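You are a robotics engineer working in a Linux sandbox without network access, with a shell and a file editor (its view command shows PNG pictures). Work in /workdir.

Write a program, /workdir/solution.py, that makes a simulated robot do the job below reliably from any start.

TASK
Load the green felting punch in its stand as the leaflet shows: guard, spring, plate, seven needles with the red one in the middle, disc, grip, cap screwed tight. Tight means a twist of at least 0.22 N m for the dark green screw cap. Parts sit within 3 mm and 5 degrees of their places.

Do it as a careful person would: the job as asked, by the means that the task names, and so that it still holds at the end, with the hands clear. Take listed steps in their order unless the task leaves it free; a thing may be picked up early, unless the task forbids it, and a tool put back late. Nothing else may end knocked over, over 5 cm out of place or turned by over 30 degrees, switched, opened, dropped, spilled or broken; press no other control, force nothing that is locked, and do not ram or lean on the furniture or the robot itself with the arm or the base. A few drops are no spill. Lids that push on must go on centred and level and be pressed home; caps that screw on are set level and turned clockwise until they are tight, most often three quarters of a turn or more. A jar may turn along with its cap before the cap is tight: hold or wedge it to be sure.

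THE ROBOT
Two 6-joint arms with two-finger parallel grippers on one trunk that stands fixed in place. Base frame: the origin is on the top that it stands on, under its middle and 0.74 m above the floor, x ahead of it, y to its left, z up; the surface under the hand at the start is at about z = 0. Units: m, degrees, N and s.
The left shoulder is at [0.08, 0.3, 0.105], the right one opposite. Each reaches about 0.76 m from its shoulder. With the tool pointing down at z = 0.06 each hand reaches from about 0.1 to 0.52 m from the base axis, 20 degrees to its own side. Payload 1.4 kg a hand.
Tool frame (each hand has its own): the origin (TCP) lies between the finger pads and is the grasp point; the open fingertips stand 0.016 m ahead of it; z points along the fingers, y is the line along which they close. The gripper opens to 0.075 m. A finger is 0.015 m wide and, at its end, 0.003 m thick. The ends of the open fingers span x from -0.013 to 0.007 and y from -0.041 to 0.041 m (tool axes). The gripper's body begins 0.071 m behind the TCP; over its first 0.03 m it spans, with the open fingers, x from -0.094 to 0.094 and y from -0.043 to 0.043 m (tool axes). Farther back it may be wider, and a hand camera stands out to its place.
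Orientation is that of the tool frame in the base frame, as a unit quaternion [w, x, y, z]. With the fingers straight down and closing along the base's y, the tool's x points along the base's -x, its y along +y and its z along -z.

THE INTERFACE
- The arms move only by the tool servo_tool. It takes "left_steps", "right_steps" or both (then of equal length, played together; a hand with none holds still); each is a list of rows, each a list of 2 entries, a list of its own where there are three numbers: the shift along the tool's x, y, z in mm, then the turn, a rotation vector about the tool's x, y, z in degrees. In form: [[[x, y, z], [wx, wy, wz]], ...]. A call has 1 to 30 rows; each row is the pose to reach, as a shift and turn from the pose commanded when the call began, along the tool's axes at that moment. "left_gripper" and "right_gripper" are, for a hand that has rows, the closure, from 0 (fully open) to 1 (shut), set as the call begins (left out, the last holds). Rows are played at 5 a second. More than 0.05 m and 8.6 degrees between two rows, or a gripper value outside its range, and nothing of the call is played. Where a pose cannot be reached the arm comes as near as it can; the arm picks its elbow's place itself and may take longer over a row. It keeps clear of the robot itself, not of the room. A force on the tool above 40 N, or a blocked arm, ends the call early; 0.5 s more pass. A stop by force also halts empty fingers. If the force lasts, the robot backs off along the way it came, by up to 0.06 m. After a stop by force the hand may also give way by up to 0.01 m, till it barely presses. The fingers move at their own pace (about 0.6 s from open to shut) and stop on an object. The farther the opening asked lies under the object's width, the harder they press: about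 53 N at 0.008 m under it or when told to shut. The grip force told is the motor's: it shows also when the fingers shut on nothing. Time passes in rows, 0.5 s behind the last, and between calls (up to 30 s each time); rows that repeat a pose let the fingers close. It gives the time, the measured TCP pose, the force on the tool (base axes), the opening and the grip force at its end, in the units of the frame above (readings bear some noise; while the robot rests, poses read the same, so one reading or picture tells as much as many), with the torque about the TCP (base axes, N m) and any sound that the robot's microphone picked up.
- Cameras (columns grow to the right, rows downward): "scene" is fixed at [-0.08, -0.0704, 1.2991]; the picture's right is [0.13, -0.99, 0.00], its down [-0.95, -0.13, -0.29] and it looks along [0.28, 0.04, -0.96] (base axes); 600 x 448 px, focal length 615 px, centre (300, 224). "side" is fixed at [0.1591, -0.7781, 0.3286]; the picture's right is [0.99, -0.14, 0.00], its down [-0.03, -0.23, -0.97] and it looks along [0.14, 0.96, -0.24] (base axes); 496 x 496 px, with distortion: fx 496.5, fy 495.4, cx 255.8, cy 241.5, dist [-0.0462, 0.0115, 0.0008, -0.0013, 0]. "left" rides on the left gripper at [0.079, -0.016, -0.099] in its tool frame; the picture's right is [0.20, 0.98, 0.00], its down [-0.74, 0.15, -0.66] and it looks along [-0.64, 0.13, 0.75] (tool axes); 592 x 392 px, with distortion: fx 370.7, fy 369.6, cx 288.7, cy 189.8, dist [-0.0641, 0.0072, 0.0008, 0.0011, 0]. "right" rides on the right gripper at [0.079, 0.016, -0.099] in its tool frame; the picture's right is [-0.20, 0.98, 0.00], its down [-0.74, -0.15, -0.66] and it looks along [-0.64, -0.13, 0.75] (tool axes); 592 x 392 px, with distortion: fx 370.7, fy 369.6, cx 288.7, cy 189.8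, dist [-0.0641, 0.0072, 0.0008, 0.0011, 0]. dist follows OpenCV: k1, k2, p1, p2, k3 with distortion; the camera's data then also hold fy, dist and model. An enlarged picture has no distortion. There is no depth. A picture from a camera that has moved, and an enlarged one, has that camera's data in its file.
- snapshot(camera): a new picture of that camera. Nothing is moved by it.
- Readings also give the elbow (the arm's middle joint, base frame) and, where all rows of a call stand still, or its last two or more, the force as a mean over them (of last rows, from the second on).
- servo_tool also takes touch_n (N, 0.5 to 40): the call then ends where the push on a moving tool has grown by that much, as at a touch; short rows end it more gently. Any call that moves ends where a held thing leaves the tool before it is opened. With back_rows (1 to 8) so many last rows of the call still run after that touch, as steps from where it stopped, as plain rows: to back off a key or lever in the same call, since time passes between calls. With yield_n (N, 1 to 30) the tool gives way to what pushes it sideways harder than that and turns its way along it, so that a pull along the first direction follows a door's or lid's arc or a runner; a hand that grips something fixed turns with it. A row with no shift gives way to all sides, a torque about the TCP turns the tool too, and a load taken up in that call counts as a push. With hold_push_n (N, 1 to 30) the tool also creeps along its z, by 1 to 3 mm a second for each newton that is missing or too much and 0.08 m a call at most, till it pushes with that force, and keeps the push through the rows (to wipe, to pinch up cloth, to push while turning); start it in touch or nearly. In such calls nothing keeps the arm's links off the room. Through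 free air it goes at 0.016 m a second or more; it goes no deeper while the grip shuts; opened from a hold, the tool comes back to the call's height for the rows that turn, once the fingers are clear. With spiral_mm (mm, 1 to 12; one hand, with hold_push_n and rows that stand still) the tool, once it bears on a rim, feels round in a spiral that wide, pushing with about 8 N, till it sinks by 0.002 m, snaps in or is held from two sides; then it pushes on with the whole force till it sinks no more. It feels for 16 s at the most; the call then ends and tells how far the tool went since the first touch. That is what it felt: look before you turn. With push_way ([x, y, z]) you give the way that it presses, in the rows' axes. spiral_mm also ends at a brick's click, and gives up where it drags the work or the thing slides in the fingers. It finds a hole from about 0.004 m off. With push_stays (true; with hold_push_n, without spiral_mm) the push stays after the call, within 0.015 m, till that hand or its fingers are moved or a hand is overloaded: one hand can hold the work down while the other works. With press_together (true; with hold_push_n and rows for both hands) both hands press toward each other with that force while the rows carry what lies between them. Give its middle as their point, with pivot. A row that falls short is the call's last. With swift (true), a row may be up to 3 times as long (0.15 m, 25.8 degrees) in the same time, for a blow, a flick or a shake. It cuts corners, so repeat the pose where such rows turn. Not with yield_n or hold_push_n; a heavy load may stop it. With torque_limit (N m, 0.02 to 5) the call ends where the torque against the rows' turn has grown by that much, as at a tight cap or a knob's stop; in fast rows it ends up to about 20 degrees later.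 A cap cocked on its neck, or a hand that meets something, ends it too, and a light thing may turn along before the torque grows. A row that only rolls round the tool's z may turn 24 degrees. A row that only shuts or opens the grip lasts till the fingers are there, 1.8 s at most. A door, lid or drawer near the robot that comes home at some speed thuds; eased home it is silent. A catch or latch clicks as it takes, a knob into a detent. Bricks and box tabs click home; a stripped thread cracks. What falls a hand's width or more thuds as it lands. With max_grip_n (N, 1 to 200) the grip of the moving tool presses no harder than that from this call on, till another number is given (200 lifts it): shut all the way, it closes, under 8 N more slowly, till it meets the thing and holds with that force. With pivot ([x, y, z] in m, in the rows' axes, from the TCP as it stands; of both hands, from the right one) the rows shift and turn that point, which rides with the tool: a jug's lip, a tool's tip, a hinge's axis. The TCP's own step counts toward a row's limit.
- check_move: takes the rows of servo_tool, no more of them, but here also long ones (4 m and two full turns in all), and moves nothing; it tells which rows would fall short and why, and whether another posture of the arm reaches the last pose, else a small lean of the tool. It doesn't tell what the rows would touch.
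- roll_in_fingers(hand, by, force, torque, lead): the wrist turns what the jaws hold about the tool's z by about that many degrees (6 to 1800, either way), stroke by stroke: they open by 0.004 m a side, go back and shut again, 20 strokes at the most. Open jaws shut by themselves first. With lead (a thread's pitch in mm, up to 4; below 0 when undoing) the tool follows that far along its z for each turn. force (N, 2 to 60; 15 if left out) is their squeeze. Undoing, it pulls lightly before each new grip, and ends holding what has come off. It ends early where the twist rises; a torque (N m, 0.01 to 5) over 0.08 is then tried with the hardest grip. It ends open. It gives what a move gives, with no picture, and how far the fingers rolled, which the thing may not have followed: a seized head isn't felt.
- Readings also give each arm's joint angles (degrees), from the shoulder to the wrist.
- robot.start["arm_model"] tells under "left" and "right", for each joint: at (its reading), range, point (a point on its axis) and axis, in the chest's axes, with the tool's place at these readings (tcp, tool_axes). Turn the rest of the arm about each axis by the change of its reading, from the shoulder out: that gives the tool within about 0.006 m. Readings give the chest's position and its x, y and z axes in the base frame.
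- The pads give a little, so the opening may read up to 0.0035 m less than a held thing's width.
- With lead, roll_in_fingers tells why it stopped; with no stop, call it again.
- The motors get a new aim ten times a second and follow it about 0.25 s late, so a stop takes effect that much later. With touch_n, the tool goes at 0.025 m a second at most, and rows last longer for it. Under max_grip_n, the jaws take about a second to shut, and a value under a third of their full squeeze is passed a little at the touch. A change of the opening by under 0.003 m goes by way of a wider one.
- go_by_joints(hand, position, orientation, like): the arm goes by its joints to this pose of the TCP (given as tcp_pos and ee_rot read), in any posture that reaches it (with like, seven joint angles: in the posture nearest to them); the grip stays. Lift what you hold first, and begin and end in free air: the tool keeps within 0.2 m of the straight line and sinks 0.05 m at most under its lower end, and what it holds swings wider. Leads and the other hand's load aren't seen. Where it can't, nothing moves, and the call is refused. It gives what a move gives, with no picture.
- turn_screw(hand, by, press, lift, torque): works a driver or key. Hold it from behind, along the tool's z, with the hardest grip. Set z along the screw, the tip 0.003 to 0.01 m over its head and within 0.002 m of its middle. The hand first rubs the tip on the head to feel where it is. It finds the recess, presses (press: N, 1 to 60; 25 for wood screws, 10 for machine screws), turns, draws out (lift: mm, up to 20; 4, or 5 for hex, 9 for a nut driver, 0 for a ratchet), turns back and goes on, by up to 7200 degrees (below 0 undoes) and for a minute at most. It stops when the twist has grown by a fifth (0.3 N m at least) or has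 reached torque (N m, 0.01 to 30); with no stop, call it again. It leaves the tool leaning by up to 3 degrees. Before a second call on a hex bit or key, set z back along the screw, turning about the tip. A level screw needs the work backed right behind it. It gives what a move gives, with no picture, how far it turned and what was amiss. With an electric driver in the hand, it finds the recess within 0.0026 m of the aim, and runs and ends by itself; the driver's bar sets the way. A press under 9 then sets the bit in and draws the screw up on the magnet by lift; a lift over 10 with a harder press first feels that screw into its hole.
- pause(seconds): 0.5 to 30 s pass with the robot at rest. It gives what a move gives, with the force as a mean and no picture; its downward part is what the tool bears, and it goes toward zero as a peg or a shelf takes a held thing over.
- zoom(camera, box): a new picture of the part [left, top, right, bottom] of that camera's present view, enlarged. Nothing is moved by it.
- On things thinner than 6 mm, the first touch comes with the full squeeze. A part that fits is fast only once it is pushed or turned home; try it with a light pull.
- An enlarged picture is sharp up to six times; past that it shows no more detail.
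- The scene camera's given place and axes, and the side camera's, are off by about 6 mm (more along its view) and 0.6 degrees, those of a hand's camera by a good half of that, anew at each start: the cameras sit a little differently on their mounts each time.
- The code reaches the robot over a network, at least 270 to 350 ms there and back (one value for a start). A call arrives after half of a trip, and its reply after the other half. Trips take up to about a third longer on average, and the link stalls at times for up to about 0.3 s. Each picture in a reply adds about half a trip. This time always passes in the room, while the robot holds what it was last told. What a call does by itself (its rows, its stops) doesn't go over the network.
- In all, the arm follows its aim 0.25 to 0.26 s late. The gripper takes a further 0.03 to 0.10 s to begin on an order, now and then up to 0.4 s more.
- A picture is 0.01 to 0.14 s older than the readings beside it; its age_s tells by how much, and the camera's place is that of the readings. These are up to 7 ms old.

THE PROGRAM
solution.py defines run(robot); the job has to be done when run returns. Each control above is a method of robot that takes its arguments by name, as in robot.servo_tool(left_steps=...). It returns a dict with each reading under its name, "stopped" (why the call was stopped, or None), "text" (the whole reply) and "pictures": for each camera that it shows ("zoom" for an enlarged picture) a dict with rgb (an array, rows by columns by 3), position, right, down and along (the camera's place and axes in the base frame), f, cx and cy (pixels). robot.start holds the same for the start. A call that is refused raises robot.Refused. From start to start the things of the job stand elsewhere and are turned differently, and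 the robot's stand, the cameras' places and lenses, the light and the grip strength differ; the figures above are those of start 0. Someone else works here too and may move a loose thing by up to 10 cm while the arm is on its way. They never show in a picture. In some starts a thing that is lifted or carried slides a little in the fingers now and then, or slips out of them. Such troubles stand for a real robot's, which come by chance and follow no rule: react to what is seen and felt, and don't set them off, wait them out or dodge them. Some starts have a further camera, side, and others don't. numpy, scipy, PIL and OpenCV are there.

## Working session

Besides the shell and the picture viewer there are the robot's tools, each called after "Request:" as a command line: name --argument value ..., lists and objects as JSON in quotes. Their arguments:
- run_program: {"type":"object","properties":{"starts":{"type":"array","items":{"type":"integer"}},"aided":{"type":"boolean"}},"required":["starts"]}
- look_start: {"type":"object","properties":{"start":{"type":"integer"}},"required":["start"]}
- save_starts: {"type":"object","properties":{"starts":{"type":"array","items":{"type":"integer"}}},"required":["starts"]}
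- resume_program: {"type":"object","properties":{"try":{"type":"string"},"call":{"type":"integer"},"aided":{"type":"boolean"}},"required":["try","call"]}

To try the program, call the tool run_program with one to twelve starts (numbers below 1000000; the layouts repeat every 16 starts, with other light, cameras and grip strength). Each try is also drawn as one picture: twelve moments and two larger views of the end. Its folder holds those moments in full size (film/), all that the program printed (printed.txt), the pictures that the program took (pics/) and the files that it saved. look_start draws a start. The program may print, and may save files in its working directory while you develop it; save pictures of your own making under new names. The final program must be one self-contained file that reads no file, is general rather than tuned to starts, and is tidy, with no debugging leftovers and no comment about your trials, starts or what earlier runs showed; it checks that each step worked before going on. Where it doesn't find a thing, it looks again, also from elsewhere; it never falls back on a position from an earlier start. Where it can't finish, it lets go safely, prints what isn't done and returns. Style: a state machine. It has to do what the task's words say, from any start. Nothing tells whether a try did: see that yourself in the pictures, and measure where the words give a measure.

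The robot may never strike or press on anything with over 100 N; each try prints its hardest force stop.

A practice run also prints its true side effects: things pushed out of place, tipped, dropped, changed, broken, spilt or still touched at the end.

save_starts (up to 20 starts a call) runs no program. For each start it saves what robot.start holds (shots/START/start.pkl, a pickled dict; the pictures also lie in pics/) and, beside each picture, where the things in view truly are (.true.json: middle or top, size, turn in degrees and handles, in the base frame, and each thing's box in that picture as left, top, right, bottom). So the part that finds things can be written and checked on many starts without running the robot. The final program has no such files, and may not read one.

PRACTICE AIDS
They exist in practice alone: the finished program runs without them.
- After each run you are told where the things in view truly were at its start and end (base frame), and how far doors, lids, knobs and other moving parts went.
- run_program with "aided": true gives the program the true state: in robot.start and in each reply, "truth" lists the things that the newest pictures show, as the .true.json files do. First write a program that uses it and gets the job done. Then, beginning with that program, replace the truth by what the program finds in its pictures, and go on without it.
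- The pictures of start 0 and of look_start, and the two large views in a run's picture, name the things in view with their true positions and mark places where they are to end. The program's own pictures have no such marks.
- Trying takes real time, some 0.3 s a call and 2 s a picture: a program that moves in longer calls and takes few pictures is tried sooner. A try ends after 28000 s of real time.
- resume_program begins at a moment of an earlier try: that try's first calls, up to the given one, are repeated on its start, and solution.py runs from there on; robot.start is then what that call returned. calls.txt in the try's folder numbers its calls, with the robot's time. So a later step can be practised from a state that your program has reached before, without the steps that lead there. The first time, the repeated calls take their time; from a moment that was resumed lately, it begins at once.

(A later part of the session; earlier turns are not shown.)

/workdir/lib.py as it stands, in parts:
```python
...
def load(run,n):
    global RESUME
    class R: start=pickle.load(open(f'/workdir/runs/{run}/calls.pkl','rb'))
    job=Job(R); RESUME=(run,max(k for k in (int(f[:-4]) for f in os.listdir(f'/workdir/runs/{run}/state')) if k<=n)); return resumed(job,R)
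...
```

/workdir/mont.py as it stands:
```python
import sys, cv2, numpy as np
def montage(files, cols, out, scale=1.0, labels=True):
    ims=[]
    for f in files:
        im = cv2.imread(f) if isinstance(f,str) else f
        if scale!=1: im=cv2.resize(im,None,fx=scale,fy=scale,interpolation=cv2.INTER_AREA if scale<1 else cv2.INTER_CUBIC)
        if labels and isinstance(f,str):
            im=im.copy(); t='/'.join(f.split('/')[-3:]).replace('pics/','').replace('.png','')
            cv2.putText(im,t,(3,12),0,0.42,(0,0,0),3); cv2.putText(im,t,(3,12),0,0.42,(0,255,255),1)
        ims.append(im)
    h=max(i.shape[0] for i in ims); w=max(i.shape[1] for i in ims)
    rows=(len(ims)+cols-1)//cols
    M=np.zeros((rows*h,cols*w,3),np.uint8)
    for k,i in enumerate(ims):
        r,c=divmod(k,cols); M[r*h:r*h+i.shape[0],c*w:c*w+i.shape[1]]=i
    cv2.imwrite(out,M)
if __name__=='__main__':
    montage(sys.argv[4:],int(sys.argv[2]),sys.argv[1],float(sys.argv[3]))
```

Request:
run_program --starts '[96,97,98,100,101,102,103,104,105,106,107,92]' --aided true

```text
start 96: the program ran to its end; ended at 924 s after 661 calls; force stops 0; side effects: none; picture: runs/049_start96/film.png
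truly, at the start (base frame, m): clear guard tube middle [0.395, 0.05, 0.018], turned -106.0 degrees; guard spring middle [0.127, 0.062, 0.012], turned -66.0 degrees; white needle plate middle [0.171, 0.214, 0.013], turned -75.0 degrees; red topped needle middle [0.318, 0.086, 0.047], turned -4.0 degrees; yellow topped needle middle [0.316, 0.056, 0.047], turned -4.0 degrees; yellow topped needle middle [0.313, 0.026, 0.047], turned -4.0 degrees; yellow topped needle middle [0.327, 0.206, 0.047], turned -4.0 degrees; yellow topped needle middle [0.325, 0.176, 0.047], turned -4.0 degrees; yellow topped needle middle [0.322, 0.146, 0.047], turned -4.0 degrees; yellow topped needle middle [0.32, 0.116, 0.047], turned -4.0 degrees; black pressure disc middle [0.386, -0.07, 0.007], turned 136.0 degrees; orange grip ring middle [0.265, -0.167, 0.01], turned -101.0 degrees; dark green screw cap middle [0.318, -0.26, 0.022], turned -25.0 degrees; folded teal t-shirt middle [0.293, -0.424, 0.03], turned -89.0 degrees; folded teal t-shirt middle [0.299, -0.419, 0.01], turned -91.0 degrees; beech needle rack middle [0.318, 0.116, 0.023], turned -94.0 degrees
truly, at the end (base frame, m): clear guard tube middle [0.395, 0.05, 0.018], turned -106.0 degrees; guard spring middle [0.127, 0.062, 0.012], turned -66.0 degrees; white needle plate middle [0.171, 0.214, 0.013], turned -75.0 degrees; red topped needle middle [0.315, 0.091, 0.048], turned -37.0 degrees; yellow topped needle middle [0.314, 0.062, 0.047], turned -21.0 degrees; yellow topped needle middle [0.313, 0.033, 0.047], turned 19.0 degrees; yellow topped needle middle [0.32, 0.211, 0.047], turned 17.0 degrees; yellow topped needle middle [0.317, 0.182, 0.048], turned -43.0 degrees; yellow topped needle middle [0.318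, 0.152, 0.047], turned 8.0 degrees; yellow topped needle middle [0.315, 0.12, 0.048], turned -37.0 degrees; black pressure disc middle [0.386, -0.07, 0.007], turned 136.0 degrees; orange grip ring middle [0.265, -0.167, 0.01], turned -101.0 degrees; dark green screw cap middle [0.318, -0.26, 0.022], turned -25.0 degrees; beech needle rack middle [0.314, 0.122, 0.023], turned -92.0 degrees; folded teal t-shirt middle [0.293, -0.424, 0.03], turned -89.0 degrees; green punch barrel middle [0.265, -0.08, 0.07], turned -90.0 degrees
Not done: red needle, needle 1, needle 2, needle 3, needle 4, needle 5, needle 6, disc, grip, cap, tightening the cap

start 97: the program ran to its end; ended at 885 s after 628 calls; force stops 0; side effects: none; picture: runs/049_start97/film.png
truly, at the start (base frame, m): clear guard tube middle [0.138, -0.154, 0.018], turned -65.0 degrees; guard spring middle [0.267, 0.175, 0.012], turned -53.0 degrees; white needle plate middle [0.204, 0.316, 0.013], turned -54.0 degrees; red topped needle middle [0.393, 0.207, 0.047], turned 11.0 degrees; yellow topped needle middle [0.399, 0.178, 0.047], turned 11.0 degrees; yellow topped needle middle [0.371, 0.325, 0.047], turned 11.0 degrees; yellow topped needle middle [0.376, 0.296, 0.047], turned 11.0 degrees; yellow topped needle middle [0.382, 0.266, 0.047], turned 11.0 degrees; yellow topped needle middle [0.388, 0.237, 0.047], turned 11.0 degrees; black pressure disc middle [0.286, -0.114, 0.007], turned -72.0 degrees; orange grip ring middle [0.37, -0.115, 0.01], turned -105.0 degrees; dark green screw cap middle [0.133, 0.028, 0.022], turned 114.0 degrees; beech needle rack middle [0.385, 0.236, 0.023], turned -79.0 degrees; folded teal t-shirt middle [0.293, -0.324, 0.03],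 turned -89.0 degrees; folded teal t-shirt middle [0.299, -0.319, 0.01], turned -91.0 degrees; mended teal t-shirt middle [0.549, -0.317, 0.033], its own corners (two of the hem, then the upper outer ends) [[0.451, -0.343, 0.002], [0.542, -0.355, 0.002], [0.622, -0.384, 0.003], [0.508, -0.248, 0.003]], the middle of its top edge [0.651, -0.283, 0.009], 22% lying open
truly, at the end (base frame, m): clear guard tube middle [0.138, -0.154, 0.018], turned -65.0 degrees; guard spring middle [0.267, 0.175, 0.012], turned -53.0 degrees; white needle plate middle [0.204, 0.316, 0.013], turned -54.0 degrees; red topped needle middle [0.391, 0.208, 0.048], turned -17.0 degrees; yellow topped needle middle [0.397, 0.18, 0.047], turned 27.0 degrees; yellow topped needle middle [0.371, 0.325, 0.048], turned -20.0 degrees; yellow topped needle middle [0.376, 0.297, 0.048], turned -12.0 degrees; yellow topped needle middle [0.382, 0.267, 0.047], turned -23.0 degrees; yellow topped needle middle [0.386, 0.239, 0.048], turned 23.0 degrees; black pressure disc middle [0.286, -0.114, 0.007], turned -72.0 degrees; orange grip ring middle [0.37, -0.115, 0.01], turned -105.0 degrees; dark green screw cap middle [0.133, 0.028, 0.022], turned 114.0 degrees; beech needle rack middle [0.385, 0.238, 0.023], turned -81.0 degrees; punch leaflet middle [0.555, 0.101, 0.133], turned -92.0 degrees; green punch barrel middle [0.265, 0.02, 0.07], turned -90.0 degrees; folded teal t-shirt middle [0.293, -0.324, 0.03], turned -89.0 degrees
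Not done: red needle, needle 1, needle 2, needle 3, needle 4, needle 5, needle 6, disc, grip, cap, tightening the cap

start 98: the program ran to its end; ended at 952 s after 702 calls; force stops 0; side effects: none; picture: runs/049_start98/film.png
truly, at the start (base frame, m): clear guard tube middle [0.068, 0.125, 0.018], turned 61.0 degrees; guard spring middle [0.165, 0.087, 0.012], turned -122.0 degrees; white needle plate middle [0.237, 0.305, 0.013], turned 40.0 degrees; black pressure disc middle [0.172, -0.013, 0.007], turned 178.0 degrees; orange grip ring middle [0.193, -0.204, 0.01], turned -86.0 degrees; dark green screw cap middle [0.374, -0.064, 0.022], turned 128.0 degrees; folded teal t-shirt middle [0.293, -0.424, 0.03], turned -89.0 degrees; folded teal t-shirt middle [0.299, -0.419, 0.01], turned -91.0 degrees; beech needle rack middle [0.336, 0.116, 0.023], turned -81.0 degrees; mended teal t-shirt middle [0.549, -0.417, 0.033], its own corners (two of the hem, then the upper outer ends) [[0.451, -0.443, 0.002], [0.542, -0.455, 0.002], [0.622, -0.484, 0.003], [0.508, -0.348, 0.003]], the middle of its top edge [0.651, -0.383, 0.009], 22% lying open; green punch barrel middle [0.265, -0.08, 0.07], turned -90.0 degrees; punch leaflet middle [0.547, 0.057, 0.133], turned -83.0 degrees
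truly, at the end (base frame, m): clear guard tube middle [0.068, 0.125, 0.018], turned 61.0 degrees; guard spring middle [0.165, 0.087, 0.012], turned -122.0 degrees; white needle plate middle [0.237, 0.305, 0.013], turned 40.0 degrees; yellow topped needle middle [0.318, 0.207, 0.048], turned 45.0 degrees; yellow topped needle middle [0.324, 0.178, 0.047], turned 32.0 degrees; black pressure disc middle [0.172, -0.013, 0.007], turned 178.0 degrees; orange grip ring middle [0.193, -0.204, 0.01], turned -86.0 degrees; dark green screw cap middle [0.374, -0.064, 0.022], turned 128.0 degrees; beech needle rack middle [0.331, 0.118, 0.023], turned -81.0 degrees; folded teal t-shirt middle [0.293, -0.424, 0.03], turned -89.0 degrees; folded teal t-shirt middle [0.299, -0.419, 0.01], turned -91.0 degrees; punch leaflet middle [0.547, 0.057, 0.133], turned -83.0 degrees; green punch barrel middle [0.265, -0.08, 0.07], turned -90.0 degrees; mended teal t-shirt middle [0.549, -0.417, 0.033], its own corners (two of the hem, then the upper outer ends) [[0.451, -0.443, 0.002], [0.542, -0.455, 0.002], [0.622, -0.484, 0.003], [0.508, -0.348, 0.003]], the middle of its top edge [0.651, -0.383, 0.009], 22% lying open
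Not done: red needle, needle 1, needle 2, needle 3, needle 4, needle 5, needle 6, disc, grip, cap, tightening the cap

start 100: the program ran to its end; ended at 1780 s after 1320 calls; force stops 0; side effects: none; picture: runs/049_start100/film.png
truly, at the start (base frame, m): clear guard tube middle [0.357, 0.227, 0.018], turned 75.0 degrees; guard spring middle [0.132, -0.011, 0.012], turned -98.0 degrees; white needle plate middle [0.177, 0.168, 0.013], turned -130.0 degrees; red topped needle middle [0.362, 0.017, 0.047], turned 25.0 degrees; yellow topped needle middle [0.375, -0.011, 0.047], turned 25.0 degrees; yellow topped needle middle [0.387, -0.038, 0.047], turned 25.0 degrees; yellow topped needle middle [0.312, 0.126, 0.047], turned 25.0 degrees; yellow topped needle middle [0.325, 0.098, 0.047], turned 25.0 degrees; yellow topped needle middle [0.337, 0.071, 0.047], turned 25.0 degrees; yellow topped needle middle [0.35, 0.044, 0.047], turned 25.0 degrees; black pressure disc middle [0.166, -0.194, 0.007], turned 81.0 degrees; orange grip ring middle [0.391, -0.289, 0.01], turned 47.0 degrees; dark green screw cap middle [0.376, -0.118, 0.022], turned 74.0 degrees; green punch barrel middle [0.265, -0.13, 0.07], turned -90.0 degrees; folded teal t-shirt middle [0.293, -0.474, 0.03], turned -89.0 degrees; folded teal t-shirt middle [0.299, -0.469, 0.01], turned -91.0 degrees
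truly, at the end (base frame, m): clear guard tube middle [0.357, 0.227, 0.018], turned 75.0 degrees; guard spring middle [0.132, -0.011, 0.012], turned -98.0 degrees; white needle plate middle [0.177, 0.168, 0.013], turned -130.0 degrees; red topped needle middle [0.354, 0.035, 0.048], turned 45.0 degrees; yellow topped needle middle [0.367, 0.007, 0.047], turned -8.0 degrees; yellow topped needle middle [0.379, -0.021, 0.048], turned -1.0 degrees; yellow topped needle middle [0.307, 0.145, 0.047], turned 3.0 degrees; yellow topped needle middle [0.319, 0.119, 0.048], turned 16.0 degrees; yellow topped needle middle [0.331, 0.091, 0.047], turned 31.0 degrees; yellow topped needle middle [0.343, 0.064, 0.047], turned 39.0 degrees; black pressure disc middle [0.166, -0.194, 0.007], turned 81.0 degrees; orange grip ring middle [0.391, -0.289, 0.01], turned 47.0 degrees; dark green screw cap middle [0.376, -0.118, 0.022], turned 74.0 degrees; beech needle rack middle [0.341, 0.062, 0.023], turned -66.0 degrees; green punch barrel middle [0.265, -0.13, 0.07], turned -90.0 degrees; punch leaflet middle [0.571, -0.102, 0.133], turned -88.0 degrees
Not done: red needle, needle 1, needle 2, needle 3, needle 4, needle 5, needle 6, disc, grip, cap, tightening the cap

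start 101: the program ran to its end; ended at 970 s after 709 calls; force stops 0; side effects: none; picture: runs/049_start101/film.png
truly, at the start (base frame, m): clear guard tube middle [0.396, -0.073, 0.018], turned 10.0 degrees; guard spring middle [0.232, 0.099, 0.012], turned -87.0 degrees; white needle plate middle [0.228, 0.226, 0.013], turned 178.0 degrees; red topped needle middle [0.356, 0.054, 0.047], turned 4.0 degrees; yellow topped needle middle [0.358, 0.024, 0.047], turned 4.0 degrees; yellow topped needle middle [0.347, 0.174, 0.047], turned 4.0 degrees; yellow topped needle middle [0.349, 0.144, 0.047], turned 4.0 degrees; yellow topped needle middle [0.351, 0.114, 0.047], turned 4.0 degrees; yellow topped needle middle [0.354, 0.084, 0.047], turned 4.0 degrees; black pressure disc middle [0.25, -0.192, 0.007], turned -113.0 degrees; orange grip ring middle [0.173, -0.169, 0.01], turned -146.0 degrees; dark green screw cap middle [0.099, -0.081, 0.022], turned 102.0 degrees; folded teal t-shirt middle [0.293, -0.424, 0.03], turned -89.0 degrees; folded teal t-shirt middle [0.299, -0.419, 0.01], turned -91.0 degrees; mended teal t-shirt middle [0.549, -0.417, 0.033], its own corners (two of the hem, then the upper outer ends) [[0.451, -0.443, 0.002], [0.542, -0.455, 0.002], [0.622, -0.484, 0.003], [0.508, -0.348, 0.003]], the middle of its top edge [0.651, -0.383, 0.009], 22% lying open; beech needle rack middle [0.352, 0.084, 0.023], turned -86.0 degrees
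truly, at the end (base frame, m): clear guard tube middle [0.396, -0.073, 0.018], turned 10.0 degrees; guard spring middle [0.232, 0.099, 0.012], turned -87.0 degrees; white needle plate middle [0.228, 0.226, 0.013], turned 178.0 degrees; red topped needle middle [0.351, 0.059, 0.048], turned 20.0 degrees; yellow topped needle middle [0.354, 0.028, 0.048], turned 35.0 degrees; yellow topped needle middle [0.341, 0.178, 0.048], turned -146.0 degrees; yellow topped needle middle [0.344, 0.146, 0.048], turned -31.0 degrees; yellow topped needle middle [0.348, 0.118, 0.047], turned -6.0 degrees; yellow topped needle middle [0.349, 0.088, 0.048], turned -10.0 degrees; black pressure disc middle [0.25, -0.192, 0.007], turned -113.0 degrees; orange grip ring middle [0.173, -0.169, 0.01], turned -146.0 degrees; dark green screw cap middle [0.099, -0.081, 0.022], turned 102.0 degrees; beech needle rack middle [0.348, 0.088, 0.023], turned -85.0 degrees; folded teal t-shirt middle [0.293, -0.424, 0.03], turned -89.0 degrees; folded teal t-shirt middle [0.299, -0.419, 0.01], turned -91.0 degrees; green punch barrel middle [0.265, -0.08, 0.07], turned -90.0 degrees
Not done: red needle, needle 1, needle 2, needle 3, needle 4, needle 5, needle 6, disc, grip, cap, tightening the cap

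start 102: the program ran to its end; ended at 94 s after 66 calls; force stops 0; side effects: none; picture: runs/049_start102/film.png
truly, at the start (base frame, m): clear guard tube middle [0.163, 0.053, 0.018], turned -57.0 degrees; guard spring middle [0.177, 0.124, 0.012], turned -66.0 degrees; white needle plate middle [0.006, 0.161, 0.013], turned -163.0 degrees; yellow topped needle middle [0.265, 0.282, 0.047], turned -4.0 degrees; yellow topped needle middle [0.263, 0.252, 0.047], turned -4.0 degrees; black pressure disc middle [0.081, -0.066, 0.007], turned -106.0 degrees; orange grip ring middle [0.372, -0.202, 0.01], turned -127.0 degrees; dark green screw cap middle [0.283, -0.058, 0.022], turned 111.0 degrees; mended teal t-shirt middle [0.499, -0.367, 0.033], its own corners (two of the hem, then the upper outer ends) [[0.401, -0.393, 0.002], [0.492, -0.405, 0.002], [0.572, -0.434, 0.003], [0.458, -0.298, 0.003]], the middle of its top edge [0.601, -0.333, 0.009], 22% lying open; beech needle rack middle [0.257, 0.192, 0.023], turned -94.0 degrees; folded teal t-shirt middle [0.243, -0.374, 0.03], turned -89.0 degrees; folded teal t-shirt middle [0.249, -0.369, 0.01], turned -91.0 degrees; punch leaflet middle [0.433, 0.08, 0.133], turned -90.0 degrees; green punch barrel middle [0.215, -0.03, 0.07], turned -90.0 degrees
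truly, at the end (base frame, m): clear guard tube middle [0.163, 0.053, 0.018], turned -57.0 degrees; guard spring middle [0.177, 0.124, 0.012], turned -66.0 degrees; white needle plate middle [0.006, 0.161, 0.013], turned -163.0 degrees; yellow topped needle middle [0.265, 0.282, 0.047], turned -4.0 degrees; yellow topped needle middle [0.263, 0.252, 0.047], turned -4.0 degrees; black pressure disc middle [0.081, -0.066, 0.007], turned -106.0 degrees; orange grip ring middle [0.372, -0.202, 0.01], turned -127.0 degrees; dark green screw cap middle [0.283, -0.058, 0.022], turned 111.0 degrees; green punch barrel middle [0.215, -0.03, 0.07], turned -90.0 degrees; punch leaflet middle [0.433, 0.08, 0.133], turned -90.0 degrees; beech needle rack middle [0.257, 0.192, 0.023], turned -94.0 degrees; folded teal t-shirt middle [0.243, -0.374, 0.03], turned -89.0 degrees; folded teal t-shirt middle [0.249, -0.369, 0.01], turned -91.0 degrees; mended teal t-shirt middle [0.499, -0.367, 0.033], its own corners (two of the hem, then the upper outer ends) [[0.401, -0.393, 0.002], [0.492, -0.405, 0.002], [0.572, -0.434, 0.003], [0.458, -0.298, 0.003]], the middle of its top edge [0.601, -0.333, 0.009], 22% lying open
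CRASH, see notes.txt

start 103: the program ran to its end; ended at 936 s after 676 calls; force stops 0; side effects: none; picture: runs/049_start103/film.png
truly, at the start (base frame, m): clear guard tube middle [0.356, -0.137, 0.018], turned 21.0 degrees; guard spring middle [0.216, 0.058, 0.012], turned -75.0 degrees; white needle plate middle [0.256, 0.243, 0.013], turned 115.0 degrees; red topped needle middle [0.36, 0.105, 0.047], turned -20.0 degrees; yellow topped needle middle [0.35, 0.076, 0.047], turned -20.0 degrees; yellow topped needle middle [0.339, 0.048, 0.047], turned -20.0 degrees; yellow topped needle middle [0.402, 0.217, 0.047], turned -20.0 degrees; yellow topped needle middle [0.391, 0.189, 0.047], turned -20.0 degrees; yellow topped needle middle [0.381, 0.161, 0.047], turned -20.0 degrees; yellow topped needle middle [0.37, 0.133, 0.047], turned -20.0 degrees; black pressure disc middle [0.394, -0.043, 0.007], turned -41.0 degrees; orange grip ring middle [0.123, -0.084, 0.01], turned 54.0 degrees; dark green screw cap middle [0.244, -0.236, 0.022], turned 101.0 degrees; beech needle rack middle [0.368, 0.133, 0.023], turned -110.0 degrees; folded teal t-shirt middle [0.293, -0.424, 0.03], turned -89.0 degrees; folded teal t-shirt middle [0.299, -0.419, 0.01], turned -91.0 degrees
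truly, at the end (base frame, m): clear guard tube middle [0.356, -0.137, 0.018], turned 21.0 degrees; guard spring middle [0.216, 0.058, 0.012], turned -75.0 degrees; white needle plate middle [0.256, 0.243, 0.013], turned 115.0 degrees; red topped needle middle [0.348, 0.104, 0.047], turned -53.0 degrees; yellow topped needle middle [0.34, 0.078, 0.048], turned 14.0 degrees; yellow topped needle middle [0.33, 0.048, 0.048], turned -30.0 degrees; yellow topped needle middle [0.384, 0.221, 0.048], turned 67.0 degrees; yellow topped needle middle [0.376, 0.192, 0.047], turned -18.0 degrees; yellow topped needle middle [0.367, 0.165, 0.047], turned 19.0 degrees; yellow topped needle middle [0.358, 0.136, 0.048], turned 14.0 degrees; black pressure disc middle [0.394, -0.043, 0.007], turned -41.0 degrees; orange grip ring middle [0.123, -0.084, 0.01], turned 54.0 degrees; dark green screw cap middle [0.244, -0.236, 0.022], turned 101.0 degrees; beech needle rack middle [0.356, 0.135, 0.023], turned -107.0 degrees; folded teal t-shirt middle [0.293, -0.424, 0.03], turned -89.0 degrees; punch leaflet middle [0.566, 0.031, 0.133], turned -89.0 degrees
Not done: red needle, needle 1, needle 2, needle 3, needle 4, needle 5, needle 6, disc, grip, cap, tightening the cap

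start 104: the program ran to its end; ended at 921 s after 648 calls; force stops 0; side effects: none; picture: runs/049_start104/film.png
truly, at the start (base frame, m): clear guard tube middle [0.158, -0.126, 0.018], turned 1.0 degrees; guard spring middle [0.245, 0.095, 0.012], turned 167.0 degrees; white needle plate middle [0.181, 0.246, 0.013], turned 12.0 degrees; red topped needle middle [0.361, 0.122, 0.047], turned -21.0 degrees; yellow topped needle middle [0.35, 0.095, 0.047], turned -21.0 degrees; yellow topped needle middle [0.339, 0.067, 0.047], turned -21.0 degrees; yellow topped needle middle [0.404, 0.234, 0.047], turned -21.0 degrees; yellow topped needle middle [0.393, 0.206, 0.047], turned -21.0 degrees; yellow topped needle middle [0.382, 0.178, 0.047], turned -21.0 degrees; yellow topped needle middle [0.371, 0.15, 0.047], turned -21.0 degrees; black pressure disc middle [0.383, -0.007, 0.007], turned -50.0 degrees; orange grip ring middle [0.389, -0.122, 0.01], turned -158.0 degrees; dark green screw cap middle [0.194, -0.02, 0.022], turned -178.0 degrees; beech needle rack middle [0.369, 0.151, 0.023], turned -111.0 degrees; folded teal t-shirt middle [0.293, -0.424, 0.03], turned -89.0 degrees; folded teal t-shirt middle [0.299, -0.419, 0.01], turned -91.0 degrees
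truly, at the end (base frame, m): clear guard tube middle [0.158, -0.126, 0.018], turned 1.0 degrees; guard spring middle [0.245, 0.095, 0.012], turned 167.0 degrees; white needle plate middle [0.181, 0.246, 0.013], turned 12.0 degrees; red topped needle middle [0.36, 0.12, 0.047], turned -47.0 degrees; yellow topped needle middle [0.35, 0.093, 0.047], turned -17.0 degrees; yellow topped needle middle [0.338, 0.063, 0.047], turned -27.0 degrees; yellow topped needle middle [0.401, 0.235, 0.048], turned 137.0 degrees; yellow topped needle middle [0.392, 0.203, 0.047], turned -46.0 degrees; yellow topped needle middle [0.381, 0.178, 0.048], turned 14.0 degrees; yellow topped needle middle [0.371, 0.148, 0.047], turned -20.0 degrees; black pressure disc middle [0.383, -0.007, 0.007], turned -50.0 degrees; orange grip ring middle [0.389, -0.122, 0.01], turned -158.0 degrees; dark green screw cap middle [0.194, -0.02, 0.022], turned -178.0 degrees; beech needle rack middle [0.369, 0.149, 0.023], turned -111.0 degrees; folded teal t-shirt middle [0.293, -0.424, 0.03], turned -89.0 degrees; folded teal t-shirt middle [0.299, -0.419, 0.01], turned -91.0 degrees
Not done: red needle, needle 1, needle 2, needle 3, needle 4, needle 5, needle 6, disc, grip, cap, tightening the cap

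start 105: the program ran to its end; ended at 871 s after 646 calls; force stops 0; side effects: none; picture: runs/049_start105/film.png
truly, at the start (base frame, m): clear guard tube middle [0.357, 0.163, 0.018], turned 157.0 degrees; guard spring middle [0.157, 0.13, 0.012], turned -52.0 degrees; white needle plate middle [0.237, 0.362, 0.013], turned -84.0 degrees; yellow topped needle middle [0.282, 0.075, 0.047], turned 0.0 degrees; black pressure disc middle [0.306, -0.184, 0.007], turned -81.0 degrees; orange grip ring middle [0.174, -0.19, 0.01], turned -111.0 degrees; dark green screw cap middle [0.28, -0.116, 0.022], turned -123.0 degrees; mended teal t-shirt middle [0.499, -0.367, 0.033], its own corners (two of the hem, then the upper outer ends) [[0.401, -0.393, 0.002], [0.492, -0.405, 0.002], [0.572, -0.434, 0.003], [0.458, -0.298, 0.003]], the middle of its top edge [0.601, -0.333, 0.009], 22% lying open; folded teal t-shirt middle [0.243, -0.374, 0.03], turned -89.0 degrees; beech needle rack middle [0.28, 0.165, 0.023], turned -90.0 degrees; folded teal t-shirt middle [0.249, -0.369, 0.01], turned -91.0 degrees; punch leaflet middle [0.531, -0.003, 0.133], turned -95.0 degrees; green punch barrel middle [0.215, -0.03, 0.07], turned -90.0 degrees; light switch rocker middle [0.686, 0.35, 0.453], turned to 7.0 degrees (shut -7.0, open 7.0)
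truly, at the end (base frame, m): clear guard tube middle [0.357, 0.163, 0.018], turned 157.0 degrees; guard spring middle [0.157, 0.13, 0.012], turned -52.0 degrees; white needle plate middle [0.237, 0.362, 0.013], turned -84.0 degrees; yellow topped needle middle [0.285, 0.076, 0.047], turned 35.0 degrees; yellow topped needle middle [0.286, 0.257, 0.047], turned 14.0 degrees; yellow topped needle middle [0.285, 0.226, 0.047], turned -5.0 degrees; black pressure disc middle [0.306, -0.184, 0.007], turned -81.0 degrees; orange grip ring middle [0.174, -0.19, 0.01], turned -111.0 degrees; dark green screw cap middle [0.28, -0.116, 0.022], turned -123.0 degrees; beech needle rack middle [0.283, 0.166, 0.023], turned -90.0 degrees; folded teal t-shirt middle [0.243, -0.374, 0.03], turned -89.0 degrees; folded teal t-shirt middle [0.249, -0.369, 0.01], turned -91.0 degrees; green punch barrel middle [0.215, -0.03, 0.07], turned -90.0 degrees; mended teal t-shirt middle [0.499, -0.367, 0.033], its own corners (two of the hem, then the upper outer ends) [[0.401, -0.393, 0.002], [0.492, -0.405, 0.002], [0.572, -0.434, 0.003], [0.458, -0.298, 0.003]], the middle of its top edge [0.601, -0.333, 0.009], 22% lying open; punch leaflet middle [0.531, -0.003, 0.133], turned -95.0 degrees
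truly, parts that move: light switch rocker turns from -7 (shut) to 7 (open) degrees: 7 at the start, 7 to 7 on the way, 7 at the end
Not done: red needle, needle 1, needle 2, needle 3, needle 4, needle 5, needle 6, disc, grip, cap, tightening the cap

start 106: the program ran to its end; ended at 1589 s after 1156 calls; force stops 0; side effects: none; picture: runs/049_start106/film.png
truly, at the start (base frame, m): clear guard tube middle [0.01, 0.112, 0.018], turned -144.0 degrees; guard spring middle [0.134, 0.027, 0.012], turned -120.0 degrees; white needle plate middle [0.165, 0.226, 0.013], turned 70.0 degrees; black pressure disc middle [0.138, -0.303, 0.007], turned 100.0 degrees; orange grip ring middle [0.322, -0.242, 0.01], turned -22.0 degrees; dark green screw cap middle [0.138, -0.119, 0.022], turned 116.0 degrees; mended teal t-shirt middle [0.499, -0.467, 0.033], its own corners (two of the hem, then the upper outer ends) [[0.401, -0.493, 0.002], [0.492, -0.505, 0.002], [0.572, -0.534, 0.003], [0.458, -0.398, 0.003]], the middle of its top edge [0.601, -0.433, 0.009], 22% lying open; green punch barrel middle [0.215, -0.13, 0.07], turned -90.0 degrees; folded teal t-shirt middle [0.243, -0.474, 0.03], turned -89.0 degrees; folded teal t-shirt middle [0.249, -0.469, 0.01], turned -91.0 degrees; punch leaflet middle [0.498, -0.008, 0.133], turned -81.0 degrees; beech needle rack middle [0.307, 0.004, 0.023], turned -87.0 degrees; light switch rocker middle [0.686, 0.25, 0.453], turned to 7.0 degrees (shut -7.0, open 7.0)
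truly, at the end (base frame, m): clear guard tube middle [0.01, 0.112, 0.018], turned -144.0 degrees; guard spring middle [0.134, 0.027, 0.012], turned -120.0 degrees; white needle plate middle [0.165, 0.226, 0.013], turned 70.0 degrees; yellow topped needle middle [0.298, 0.117, 0.048], turned -170.0 degrees; yellow topped needle middle [0.3, 0.087, 0.047], turned 41.0 degrees; yellow topped needle middle [0.303, 0.056, 0.048], turned 26.0 degrees; black pressure disc middle [0.138, -0.303, 0.007], turned 100.0 degrees; orange grip ring middle [0.322, -0.242, 0.01], turned -22.0 degrees; dark green screw cap middle [0.138, -0.119, 0.022], turned 116.0 degrees; beech needle rack middle [0.305, 0.026, 0.023], turned -85.0 degrees; punch leaflet middle [0.498, -0.008, 0.133], turned -81.0 degrees; folded teal t-shirt middle [0.243, -0.474, 0.03], turned -89.0 degrees; green punch barrel middle [0.215, -0.13, 0.07], turned -90.0 degrees; folded teal t-shirt middle [0.249, -0.469, 0.01], turned -91.0 degrees; mended teal t-shirt middle [0.499, -0.467, 0.033], its own corners (two of the hem, then the upper outer ends) [[0.401, -0.493, 0.002], [0.492, -0.505, 0.002], [0.572, -0.534, 0.003], [0.458, -0.398, 0.003]], the middle of its top edge [0.601, -0.433, 0.009], 22% lying open
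truly, parts that move: light switch rocker turns from -7 (shut) to 7 (open) degrees: 7 at the start, 7 to 7 on the way, 7 at the end
Not done: red needle, needle 1, needle 2, needle 3, needle 4, needle 5, needle 6, disc, grip, cap, tightening the cap

start 107: the program ran to its end; ended at 952 s after 704 calls; force stops 0; side effects: none; picture: runs/049_start107/film.png
truly, at the start (base frame, m): clear guard tube middle [0.1, -0.047, 0.018], turned -145.0 degrees; guard spring middle [0.225, 0.115, 0.012], turned -113.0 degrees; white needle plate middle [0.196, 0.28, 0.013], turned 77.0 degrees; black pressure disc middle [0.308, -0.24, 0.007], turned -166.0 degrees; orange grip ring middle [0.35, -0.139, 0.01], turned 70.0 degrees; dark green screw cap middle [0.146, -0.22, 0.022], turned 93.0 degrees; folded teal t-shirt middle [0.293, -0.424, 0.03], turned -89.0 degrees; folded teal t-shirt middle [0.299, -0.419, 0.01], turned -91.0 degrees; beech needle rack middle [0.343, 0.118, 0.023], turned -77.0 degrees; mended teal t-shirt middle [0.549, -0.417, 0.033], its own corners (two of the hem, then the upper outer ends) [[0.451, -0.443, 0.002], [0.542, -0.455, 0.002], [0.622, -0.484, 0.003], [0.508, -0.348, 0.003]], the middle of its top edge [0.651, -0.383, 0.009], 22% lying open; green punch barrel middle [0.265, -0.08, 0.07], turned -90.0 degrees; punch leaflet middle [0.561, 0.023, 0.133], turned -95.0 degrees
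truly, at the end (base frame, m): clear guard tube middle [0.1, -0.047, 0.018], turned -145.0 degrees; guard spring middle [0.225, 0.115, 0.012], turned -113.0 degrees; white needle plate middle [0.196, 0.28, 0.013], turned 77.0 degrees; red topped needle middle [0.35, 0.084, 0.048], turned -1.0 degrees; yellow topped needle middle [0.358, 0.056, 0.048], turned -179.0 degrees; yellow topped needle middle [0.341, 0.113, 0.048], turned -3.0 degrees; black pressure disc middle [0.308, -0.24, 0.007], turned -166.0 degrees; orange grip ring middle [0.35, -0.139, 0.01], turned 70.0 degrees; dark green screw cap middle [0.146, -0.22, 0.022], turned 93.0 degrees; beech needle rack middle [0.339, 0.113, 0.023], turned -71.0 degrees; green punch barrel middle [0.265, -0.08, 0.07], turned -90.0 degrees; folded teal t-shirt middle [0.293, -0.424, 0.03], turned -89.0 degrees; punch leaflet middle [0.561, 0.023, 0.133], turned -95.0 degrees; folded teal t-shirt middle [0.299, -0.419, 0.01], turned -91.0 degrees; mended teal t-shirt middle [0.549, -0.417, 0.033], its own corners (two of the hem, then the upper outer ends) [[0.451, -0.443, 0.002], [0.542, -0.455, 0.002], [0.622, -0.484, 0.003], [0.508, -0.348, 0.003]], the middle of its top edge [0.651, -0.383, 0.009], 22% lying open
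Not done: red needle, needle 1, needle 2, needle 3, needle 4, needle 5, needle 6, disc, grip, cap, tightening the cap

start 92: the program ran to its end; ended at 947 s after 666 calls; force stops 0; side effects: none; picture: runs/049_start92/film.png
truly, at the start (base frame, m): clear guard tube middle [0.133, 0.03, 0.018], turned -136.0 degrees; guard spring middle [0.218, 0.035, 0.012], turned -109.0 degrees; white needle plate middle [0.222, 0.232, 0.013], turned 106.0 degrees; red topped needle middle [0.329, 0.117, 0.047], turned -1.0 degrees; yellow topped needle middle [0.328, 0.087, 0.047], turned -1.0 degrees; yellow topped needle middle [0.327, 0.057, 0.047], turned -1.0 degrees; yellow topped needle middle [0.331, 0.237, 0.047], turned -1.0 degrees; yellow topped needle middle [0.331, 0.207, 0.047], turned -1.0 degrees; yellow topped needle middle [0.33, 0.177, 0.047], turned -1.0 degrees; yellow topped needle middle [0.329, 0.147, 0.047], turned -1.0 degrees; black pressure disc middle [0.262, -0.237, 0.007], turned 169.0 degrees; orange grip ring middle [0.135, -0.069, 0.01], turned -108.0 degrees; dark green screw cap middle [0.179, -0.156, 0.022], turned -77.0 degrees; beech needle rack middle [0.327, 0.147, 0.023], turned -91.0 degrees; folded teal t-shirt middle [0.293, -0.424, 0.03], turned -89.0 degrees; folded teal t-shirt middle [0.299, -0.419, 0.01], turned -91.0 degrees
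truly, at the end (base frame, m): clear guard tube middle [0.133, 0.03, 0.018], turned -136.0 degrees; guard spring middle [0.218, 0.035, 0.012], turned -109.0 degrees; white needle plate middle [0.222, 0.232, 0.013], turned 106.0 degrees; red topped needle middle [0.329, 0.123, 0.048], turned -2.0 degrees; yellow topped needle middle [0.332, 0.092, 0.048], turned -28.0 degrees; yellow topped needle middle [0.336, 0.063, 0.048], turned -14.0 degrees; yellow topped needle middle [0.315, 0.242, 0.048], turned 42.0 degrees; yellow topped needle middle [0.321, 0.213, 0.047], turned 7.0 degrees; yellow topped needle middle [0.323, 0.183, 0.048], turned -3.0 degrees; yellow topped needle middle [0.327, 0.152, 0.048], turned -48.0 degrees; black pressure disc middle [0.262, -0.237, 0.007], turned 169.0 degrees; orange grip ring middle [0.135, -0.069, 0.01], turned -108.0 degrees; dark green screw cap middle [0.179, -0.156, 0.022], turned -77.0 degrees; beech needle rack middle [0.325, 0.152, 0.023], turned -84.0 degrees; folded teal t-shirt middle [0.293, -0.424, 0.03], turned -89.0 degrees; green punch barrel middle [0.265, -0.08, 0.07], turned -90.0 degrees
Not done: red needle, needle 1, needle 2, needle 3, needle 4, needle 5, needle 6, disc, grip, cap, tightening the cap
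```

```bash
cd /workdir && tail -12 runs/049_start102/notes.txt; cat > an_as.py <<'E'
import pickle,glob,numpy as np
R=[]
for d in sorted(glob.glob('runs/04[89]_start*')):
    for r in pickle.load(open(d+'/records.pkl','rb')):
        if r['kind']=='trial': r['run']=d[5:]; R.append(r)
print(len(R), sum(r['jam'] for r in R))
pickle.dump(R,open('AS.pkl','wb'))
def tab(name,f):
    import collections
    c=collections.defaultdict(lambda:[0,0])
    for r in R: k=f(r); c[k][0]+=r['jam']; c[k][1]+=1
    print(name,{k:'%d/%d'%tuple(v) for k,v in sorted(c.items())})
tab('run',lambda r:r['run'][9:])
tab('bite',lambda r:int(r['bite']))
tab('m',lambda r:round(float(abs(r['m'])//.425*.425),2))
tab('ms',lambda r:round(float((r['m'])//.425*.425),2))
tab('force',lambda r:int(r['force']))
tab('pre',lambda r:bool(r['pre']<6))
tab('roll',lambda r:round(float(abs(r['roll'])//.5*.5),2))
tab('i',lambda r:r['i'])
tab('K',lambda r:int(r['K']))
tab('hook',lambda r:int(abs(r['hook'])//15*15))
tab('off',lambda r:int(abs(round(r['off']))//10*10))
for r in R:
    if r['jam']: print(r['run'],r['n'],r['K'],r['i'],r['bite'],round(r['off']),round(r['hook']),round(r['m'],2),round(r['roll'],2),r['force'],round(r['pre'],1),round(r['w'],2),np.round(r['lift']))
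E
python3 an_as.py
```

```text
  File "solution.py", line 1966, in run
    job.state = getattr(job, job.state)()
                ~~~~~~~~~~~~~~~~~~~~~~~^^
  File "solution.py", line 2079, in _recover
    self.rig.grip(self.arm,14); self.rig.line(self.arm,raised(self.arm.tool(),30)); return 'survey'
    ~~~~~~~~~~~~~^^^^^^^^^^^^^
  File "solution.py", line 958, in grip
    self.play(arm, [arm.q] * 2, **{f"{arm.side}_gripper": closure}, max_grip_n=force)
                    ^^^^^
AttributeError: 'NoneType' object has no attribute 'q'

[66] real 140.07 cpu 20.9
739 20
run {'100': '5/112', '101': '2/59', '103': '3/57', '104': '1/56', '105': '0/56', '106': '2/98', '107': '2/70', '92': '3/59', '96': '1/57', '97': '0/56', '98': '1/59'}
bite {6: '2/233', 9: '8/254', 14: '10/252'}
m {0.0: '5/200', 0.42: '5/188', 0.85: '6/175', 1.27: '4/176'}
ms {-1.7: '1/74', -1.27: '3/86', -0.85: '2/93', -0.42: '2/109', 0.0: '3/91', 0.42: '3/95', 0.85: '3/89', 1.27: '3/102'}
force {25: '11/387', 200: '9/352'}
pre {False: '15/537', True: '5/202'}
roll {0.0: '9/403', 0.5: '8/220', 1.0: '2/95', 1.5: '1/18', 2.0: '0/3'}
i {0: '3/102', 1: '4/99', 2: '2/95', 3: '1/93', 4: '2/92', 5: '4/89', 6: '1/85', 7: '3/84'}
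K {0: '2/101', 1: '1/110', 2: '3/131', 3: '4/88', 4: '0/117', 5: '3/100', 6: '7/92'}
hook {0: '2/233', 15: '10/247', 30: '3/151', 45: '4/71', 60: '1/37'}
off {0: '5/154', 10: '8/190', 20: '3/183', 30: '4/212'}
048_start107 158 2 7 14 5 -20 -1.08 -0.1 25 13.9 1.2 [-2.  2.  4. -3.  1.]
049_start100 287 5 1 14 10 25 -0.21 -0.27 200 13.8 0.8 [-4.  5.  4.  0.  2.]
049_start100 349 6 5 6 5 20 1.33 0.7 25 13.8 0.8 [ 0.  0. -1.  0.  0.]
049_start100 651 2 4 14 -35 -55 0.79 -0.86 25 13.8 0.8 [ 0. -1.  1.  0.  0.]
049_start100 700 3 1 9 15 45 -0.72 0.06 200 13.8 0.8 [-1.  0.  0.  0.  0.]
049_start100 984 5 0 6 -20 -20 0.23 -0.59 200 13.8 3.4 [-3.  4.  3.  0.  1.]
049_start101 309 0 4 9 10 15 -1.15 -0.18 25 13.9 1.0 [-1. -2.  3.  0.  1.]
049_start101 464 6 5 9 -10 -40 1.15 0.84 25 3.7 0.7 [-3.  1.  2.  2.  1.]
049_start103 238 0 7 14 -15 15 0.14 1.76 200 3.4 0.9 [-3.  1.  1. -2.  1.]
049_start103 314 6 6 9 15 15 -0.24 -0.21 200 3.7 0.9 [-3.  2.  2.  2.  2.]
049_start103 423 3 1 9 -5 -15 1.0 1.33 25 3.4 0.6 [-7.  4.  2.  3.  2.]
049_start104 158 6 7 9 -25 -50 0.13 0.99 200 1.9 0.8 [-1.  1.  2.  1.  1.]
049_start106 191 6 2 14 -35 -20 0.54 -0.02 25 13.6 1.1 [-3.  4.  3.  1.  1.]
049_start106 728 6 1 14 5 -5 -1.37 -0.17 25 14.1 4.2 [-2.  5.  3.  1.  1.]
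049_start107 548 1 5 9 15 35 0.94 -0.67 200 13.9 0.7 [-5. -3.  3.  4.  1.]
049_start92 281 6 3 14 25 50 -0.91 -0.07 25 13.9 1.0 [2. 5. 2. 7. 1.]
049_start92 378 3 0 14 -5 -5 0.62 -0.99 25 13.9 1.1 [-7.  4.  2.  0.  1.]
049_start92 664 2 5 14 -10 15 -0.73 0.11 25 13.9 0.8 [-1.  0.  0.  0. -1.]
049_start96 253 5 0 14 35 35 1.45 0.88 200 13.7 1.1 [-3.  3.  2.  2.  2.]
049_start98 618 3 2 9 35 65 1.69 1.14 200 14.1 0.7 [-1.  1.  7.  0.  1.]
```

```bash
cd /workdir && cut -c1-200 runs/049_start102/notes.txt | head -32; cat lib.py | head -70
```

```text
[0] STATE prepare guard t 0
[1] mount left [-1.99 -1.35  0.77] 0.88
[5] mount right [-3.43  3.72  0.84] 0.96
[8] STATE survey guard t 9.8
[21] found leaflet 1.0
[21] found barrel 0.83 208,-28; barrel 0.82 208,-28; barrel 0.81 208,-28; barrel 0.80 208,-28;
[22] standing [209.88 -27.36  -7.75] -0.02 0.8
[22] found rack 0.92
[23] standing [252.66 195.47 -12.7 ] -4.15 0.82
[23] found grip 0.91 362,-200; grip 0.86 361,-199; disc 0.83 75,-64; disc 0.82 75,-64; guard 0.81 156,53; guard 0.81 156,53; guard 0.80 156,53; plate 0.77 1,161; plate 0.77 1,161; cap 0.67 274,-57; ca
[23] STATE calibrate guard t 15.7
[27] calibrate left [ 68.     3.28  91.24  77.83  87.67 -16.85] [13.15 -3.32  4.54] [ 0.85 -1.16 -0.38] 0.67
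[31] calibrate left [ 67.47  20.2   77.03  75.3   88.86 -17.86] [-0.96 -1.1  -0.84] [-0.47 -0.31 -0.12] 0.8
[35] calibrate left [ 57.31   8.07  94.8   59.06  75.23 -40.56] [ 0.04 -0.08 -0.97] [-0.27 -0.3   0.13] 0.81
[39] calibrate left [ 66.75  -4.54 111.09  65.65  89.12 -18.54] [-0.62 -0.46 -0.6 ] [-0.34  0.06 -0.56] 0.83
[43] calibrate left [69.56 13.76 86.47 64.85 98.15 23.11] [ 0.18 -0.45  0.41] [-0.37  0.1  -0.06] 0.78
[43] errors left [-0.38  0.24  0.32 -0.28 -1.7   0.25 -8.33  5.71 -0.23  0.08] [0.26 0.52 0.53 0.37 0.18 0.19]
[50] calibrate right [ 65.97  -7.29 101.68  77.71  88.75  -8.94] [24.18  6.66 -9.54] [-1.51 -2.39 -9.92] 0.53
[54] calibrate right [64.98 11.67 92.02 68.46 92.19 -1.03] [20.8  -6.97  1.73] [ 2.53 -3.16 -9.49] 0.43
[58] calibrate right [ 66.57  -4.43 111.21  54.15 108.02  42.99] [  3.22 -24.13  11.14] [-3.86 -0.68 -5.59] 0.29
[62] calibrate right [ 61.3  -28.89 124.16  52.87  95.11   9.7 ] [  3.64 -21.72   1.77] [-4.77 -4.94  9.34] 0.79
[66] calibrate right [ 58.11   1.76 103.48  65.78  79.57 -57.36] [-6.88 -3.8  10.96] [-0.95  0.45  5.38] 0.85
[66] errors right [  2.17   0.22  -0.93  -0.82  -2.79   4.89  -2.47 -12.94  -1.9    0.03] [2.16 3.14 2.18 0.6  0.5  3.78]
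[66] TROUBLE calibrate the right camera does not find the barrel
[66] STATE recover guard t 93.3
[66] CRASH Traceback (most recent call last):
  File "solution.py", line 2035, in run
    try: _run(Recorder(robot))
         ~~~~^^^^^^^^^^^^^^^^^
  File "solution.py", line 1966, in run
    job.state = getattr(job, job.state)()
                ~~~~~~~~~~~~~~~~~~~~~~~^^
import pickle,sys,glob,os,json,time
exec(compile(''.join(open(f'/workdir/src/{n}.py').read() for n in ('kin','vis','shapes','arm','scene','job','dev') if os.path.exists(f'/workdir/src/{n}.py')),'/workdir/solution.py','exec'))
from mont import montage
DEV['dir']='/workdir/v/dbg'; DEV['log']=sys.stdout
def calls(run):
    f=open(f'/workdir/runs/{run}/calls.pkl','rb'); start=pickle.load(f); out={}
    while True:
        try: c=pickle.load(f)
        except Exception: return start,out
        if not isinstance(c[2],str): out[c[2].get('n',len(out)+1)]=c
def pic(c):
    p=list(c[2]['pictures'].values())[0]; return dict(p,rgb=cv2.imdecode(p['rgb'],1))
def recs(run): return pickle.load(open(f'/workdir/runs/{run}/records.pkl','rb'))
def overlay(view,items,scale=1,others=()):
    im=cv2.resize(view.rgb[:,:,::-1],None,fx=scale,fy=scale,interpolation=cv2.INTER_CUBIC)
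    for k,(sh,T) in enumerate(items):
        p,t=visible_outline(view,sh,T,others)
        for u in (view.project(apply(T,p))+.5)*scale-.5: cv2.circle(im,tuple(np.round(u*16).astype(int)),12,(255,0,255),-1,cv2.LINE_AA,4)
    return np.ascontiguousarray(im[::-1,::-1]) if view.T[2,1]>0 else im
import inspect
def tune(make,samples,keys=None,its=10,tilt=3,spin=.01,shift=5,reach0=4):
    d={k:p.default for k,p in inspect.signature(make).parameters.items()}; ks=keys or list(d)
    for it in range(its):
        sh=make(**d); shs=[make(**{**d,k:d[k]+.001}) for k in ks]; A=np.eye(len(ks))*2.; b=np.zeros(len(ks)); sup=[]
        reach=reach0 if it<3 else 2 if it<6 else 1
        for x in samples:
            v,T,oth=x
            if shift>.01: T,_=fit([v],sh,T,oth,spin=spin,tilt=tilt,shift=shift,reaches=(reach/5,)); x[1]=T
            eye=apply(inv(T),v.eye); p,t=visible_outline(v,sh,T,oth)
            if len(p)<5: continue
            uv,nn=in_picture(v,T,p,t); o,c=nearest_edges(v,uv,nn,reach); w=c/(1+(o/(.7*reach))**2)**2; sup.append(np.mean(c*(abs(o)<1)))
            Jp=edge_jacobian(v,apply(T,p),nn,apply(T,[0,0,sh.high])); Jd=[]
            for s2 in shs:
                p2=s2.outline(eye)[0]; p2=p2[cdist(p,p2).argmin(1)]; Jd.append(np.clip(((v.project(apply(T,p2))-uv)*nn).sum(1)/.001,-30,30))
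            Jd=np.array(Jd).T; P=np.diag(1/np.r_[[shift]*3,np.radians([tilt]*3)]**2)
            Hpp=Jp.T@(Jp*w[:,None])+P; Hpd=Jp.T@(Jd*w[:,None]); gp=Jp.T@(w*o)
            A+=Jd.T@(Jd*w[:,None])-Hpd.T@np.linalg.solve(Hpp,Hpd); b+=Jd.T@(w*o)-Hpd.T@np.linalg.solve(Hpp,gp)
        for k,s in zip(ks,np.linalg.solve(A,b)): d[k]+=s
    print({k:round(float(x),2) for k,x in d.items()},len(samples),np.round(np.percentile(sup,[10,50,90]),2)); return make(**d)
def plot(series,size=(330,300),title='',lim=None,lines=False):
    im=np.full((size[1],size[0],3),255,np.uint8); al=np.vstack([s for s in series if len(s)] or [np.zeros((1,2))])
    lo,hi=(al.min(0),al.max(0)) if lim is None else np.array(lim,float); sp=np.maximum(hi-lo,1e-3); lo=lo-.08*sp; sp=sp*1.14
    f=lambda p:(int((p[0]-lo[0])/sp[0]*size[0]),int(size[1]-(p[1]-lo[1])/sp[1]*size[1]))
    for ax in (0,1):
        st=min([m*10.**e for m in (1,2,5) for e in range(-3,4)],key=lambda s:abs(np.log(sp[ax]/s/7)))
        for v in np.arange(np.ceil(lo[ax]/st),(lo[ax]+sp[ax])/st)*st:
            a,b=lo.copy(),lo+sp; a[ax]=b[ax]=v; cv2.line(im,f(a),f(b),(150,)*3 if abs(v)<1e-9 else (225,)*3); cv2.putText(im,f'{v:g}',(f(a)[0]+1,f(a)[1]-2),0,.33,(0,0,0))
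    C=[(200,60,0),(0,0,220),(0,150,0),(200,0,200),(0,160,220),(0,0,0)]
    for k,s in enumerate(series):
        for p in s: cv2.circle(im,f(p),2,C[k%6],-1)
        if lines and len(s): cv2.polylines(im,[np.array([f(p) for p in s])],False,C[k%6])
    cv2.putText(im,title,(40,14),0,.45,(0,0,0)); cv2.rectangle(im,(0,0),(size[0]-1,size[1]-1),(0,0,0)); return im
def shown(run,n,C=None,R=None,tag=''):
    C=C or calls(run)[1]; R=R or recs(run); r=[r for r in R if r['kind']=='show' and r['n']==n and tag in r['tag']][0]; vs=[]
    for k,T in enumerate(r['views']):
        v=View(pic(C[n-len(r['views'])+1+k])); v.T=T; vs.append(v)
    return vs,r['poses']
def vws(x):
    vs=[View(p) for p in x['pics']]
    for v,T in zip(vs,x['T']): v.T=T
    return vs
def tru(x,name): return next((t for t in x['truth'] or [] if t['name']==NAMES[name]),{})
def load(run,n):
    global RESUME
    class R: start=pickle.load(open(f'/workdir/runs/{run}/calls.pkl','rb'))
    job=Job(R); RESUME=(run,max(k for k in (int(f[:-4]) for f in os.listdir(f'/workdir/runs/{run}/state')) if k<=n)); return resumed(job,R)
def true_xy(s):
    tr={t['name']:t for k in (s%16,s%16+16) for f in glob.glob(f'/workdir/shots/{k}/pics/*.true.json') for t in json.load(open(f))['things']}
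    p={k:np.array(tr[v]['centre'][:2])*1000 for k,v in NAMES.items() if v in tr}; p.setdefault('barrel',np.array([265,19.] if s%16==1 else [215,-30.])); return p
```

```bash
cd /workdir && cat mont.py | head -30; ls runs/049_start102/dbg; grep -h calibrate runs/039_start102/notes.txt | cut -c1-200; grep -h errors runs/039_start102/notes.txt; python3 -c "
import cv2,glob,numpy as np
ims=[cv2.resize(cv2.imread(f),(500,500)) for f in sorted(glob.glob('runs/049_start102/dbg/*cal.jpg'))[4:]]
cv2.imwrite('v/a.jpg',np.vstack([np.hstack(ims[:3]),np.hstack(ims[3:6])]))"
```

```text
import sys, cv2, numpy as np
def montage(files, cols, out, scale=1.0, labels=True):
    ims=[]
    for f in files:
        im = cv2.imread(f) if isinstance(f,str) else f
        if scale!=1: im=cv2.resize(im,None,fx=scale,fy=scale,interpolation=cv2.INTER_AREA if scale<1 else cv2.INTER_CUBIC)
        if labels and isinstance(f,str):
            im=im.copy(); t='/'.join(f.split('/')[-3:]).replace('pics/','').replace('.png','')
            cv2.putText(im,t,(3,12),0,0.42,(0,0,0),3); cv2.putText(im,t,(3,12),0,0.42,(0,255,255),1)
        ims.append(im)
    h=max(i.shape[0] for i in ims); w=max(i.shape[1] for i in ims)
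    rows=(len(ims)+cols-1)//cols
    M=np.zeros((rows*h,cols*w,3),np.uint8)
    for k,i in enumerate(ims):
        r,c=divmod(k,cols); M[r*h:r*h+i.shape[0],c*w:c*w+i.shape[1]]=i
    cv2.imwrite(out,M)
if __name__=='__main__':
    montage(sys.argv[4:],int(sys.argv[2]),sys.argv[1],float(sys.argv[3]))
0001_mount.jpg
0005_mount.jpg
0022_standing.jpg
0023_standing.jpg
0027_cal.jpg
0031_cal.jpg
0035_cal.jpg
0039_cal.jpg
0043_cal.jpg
0050_cal.jpg
0054_cal.jpg
0058_cal.jpg
0062_cal.jpg
0066_cal.jpggrep: runs/039_start102/notes.txt: No such file or directory
grep: runs/039_start102/notes.txt: No such file or directory
```

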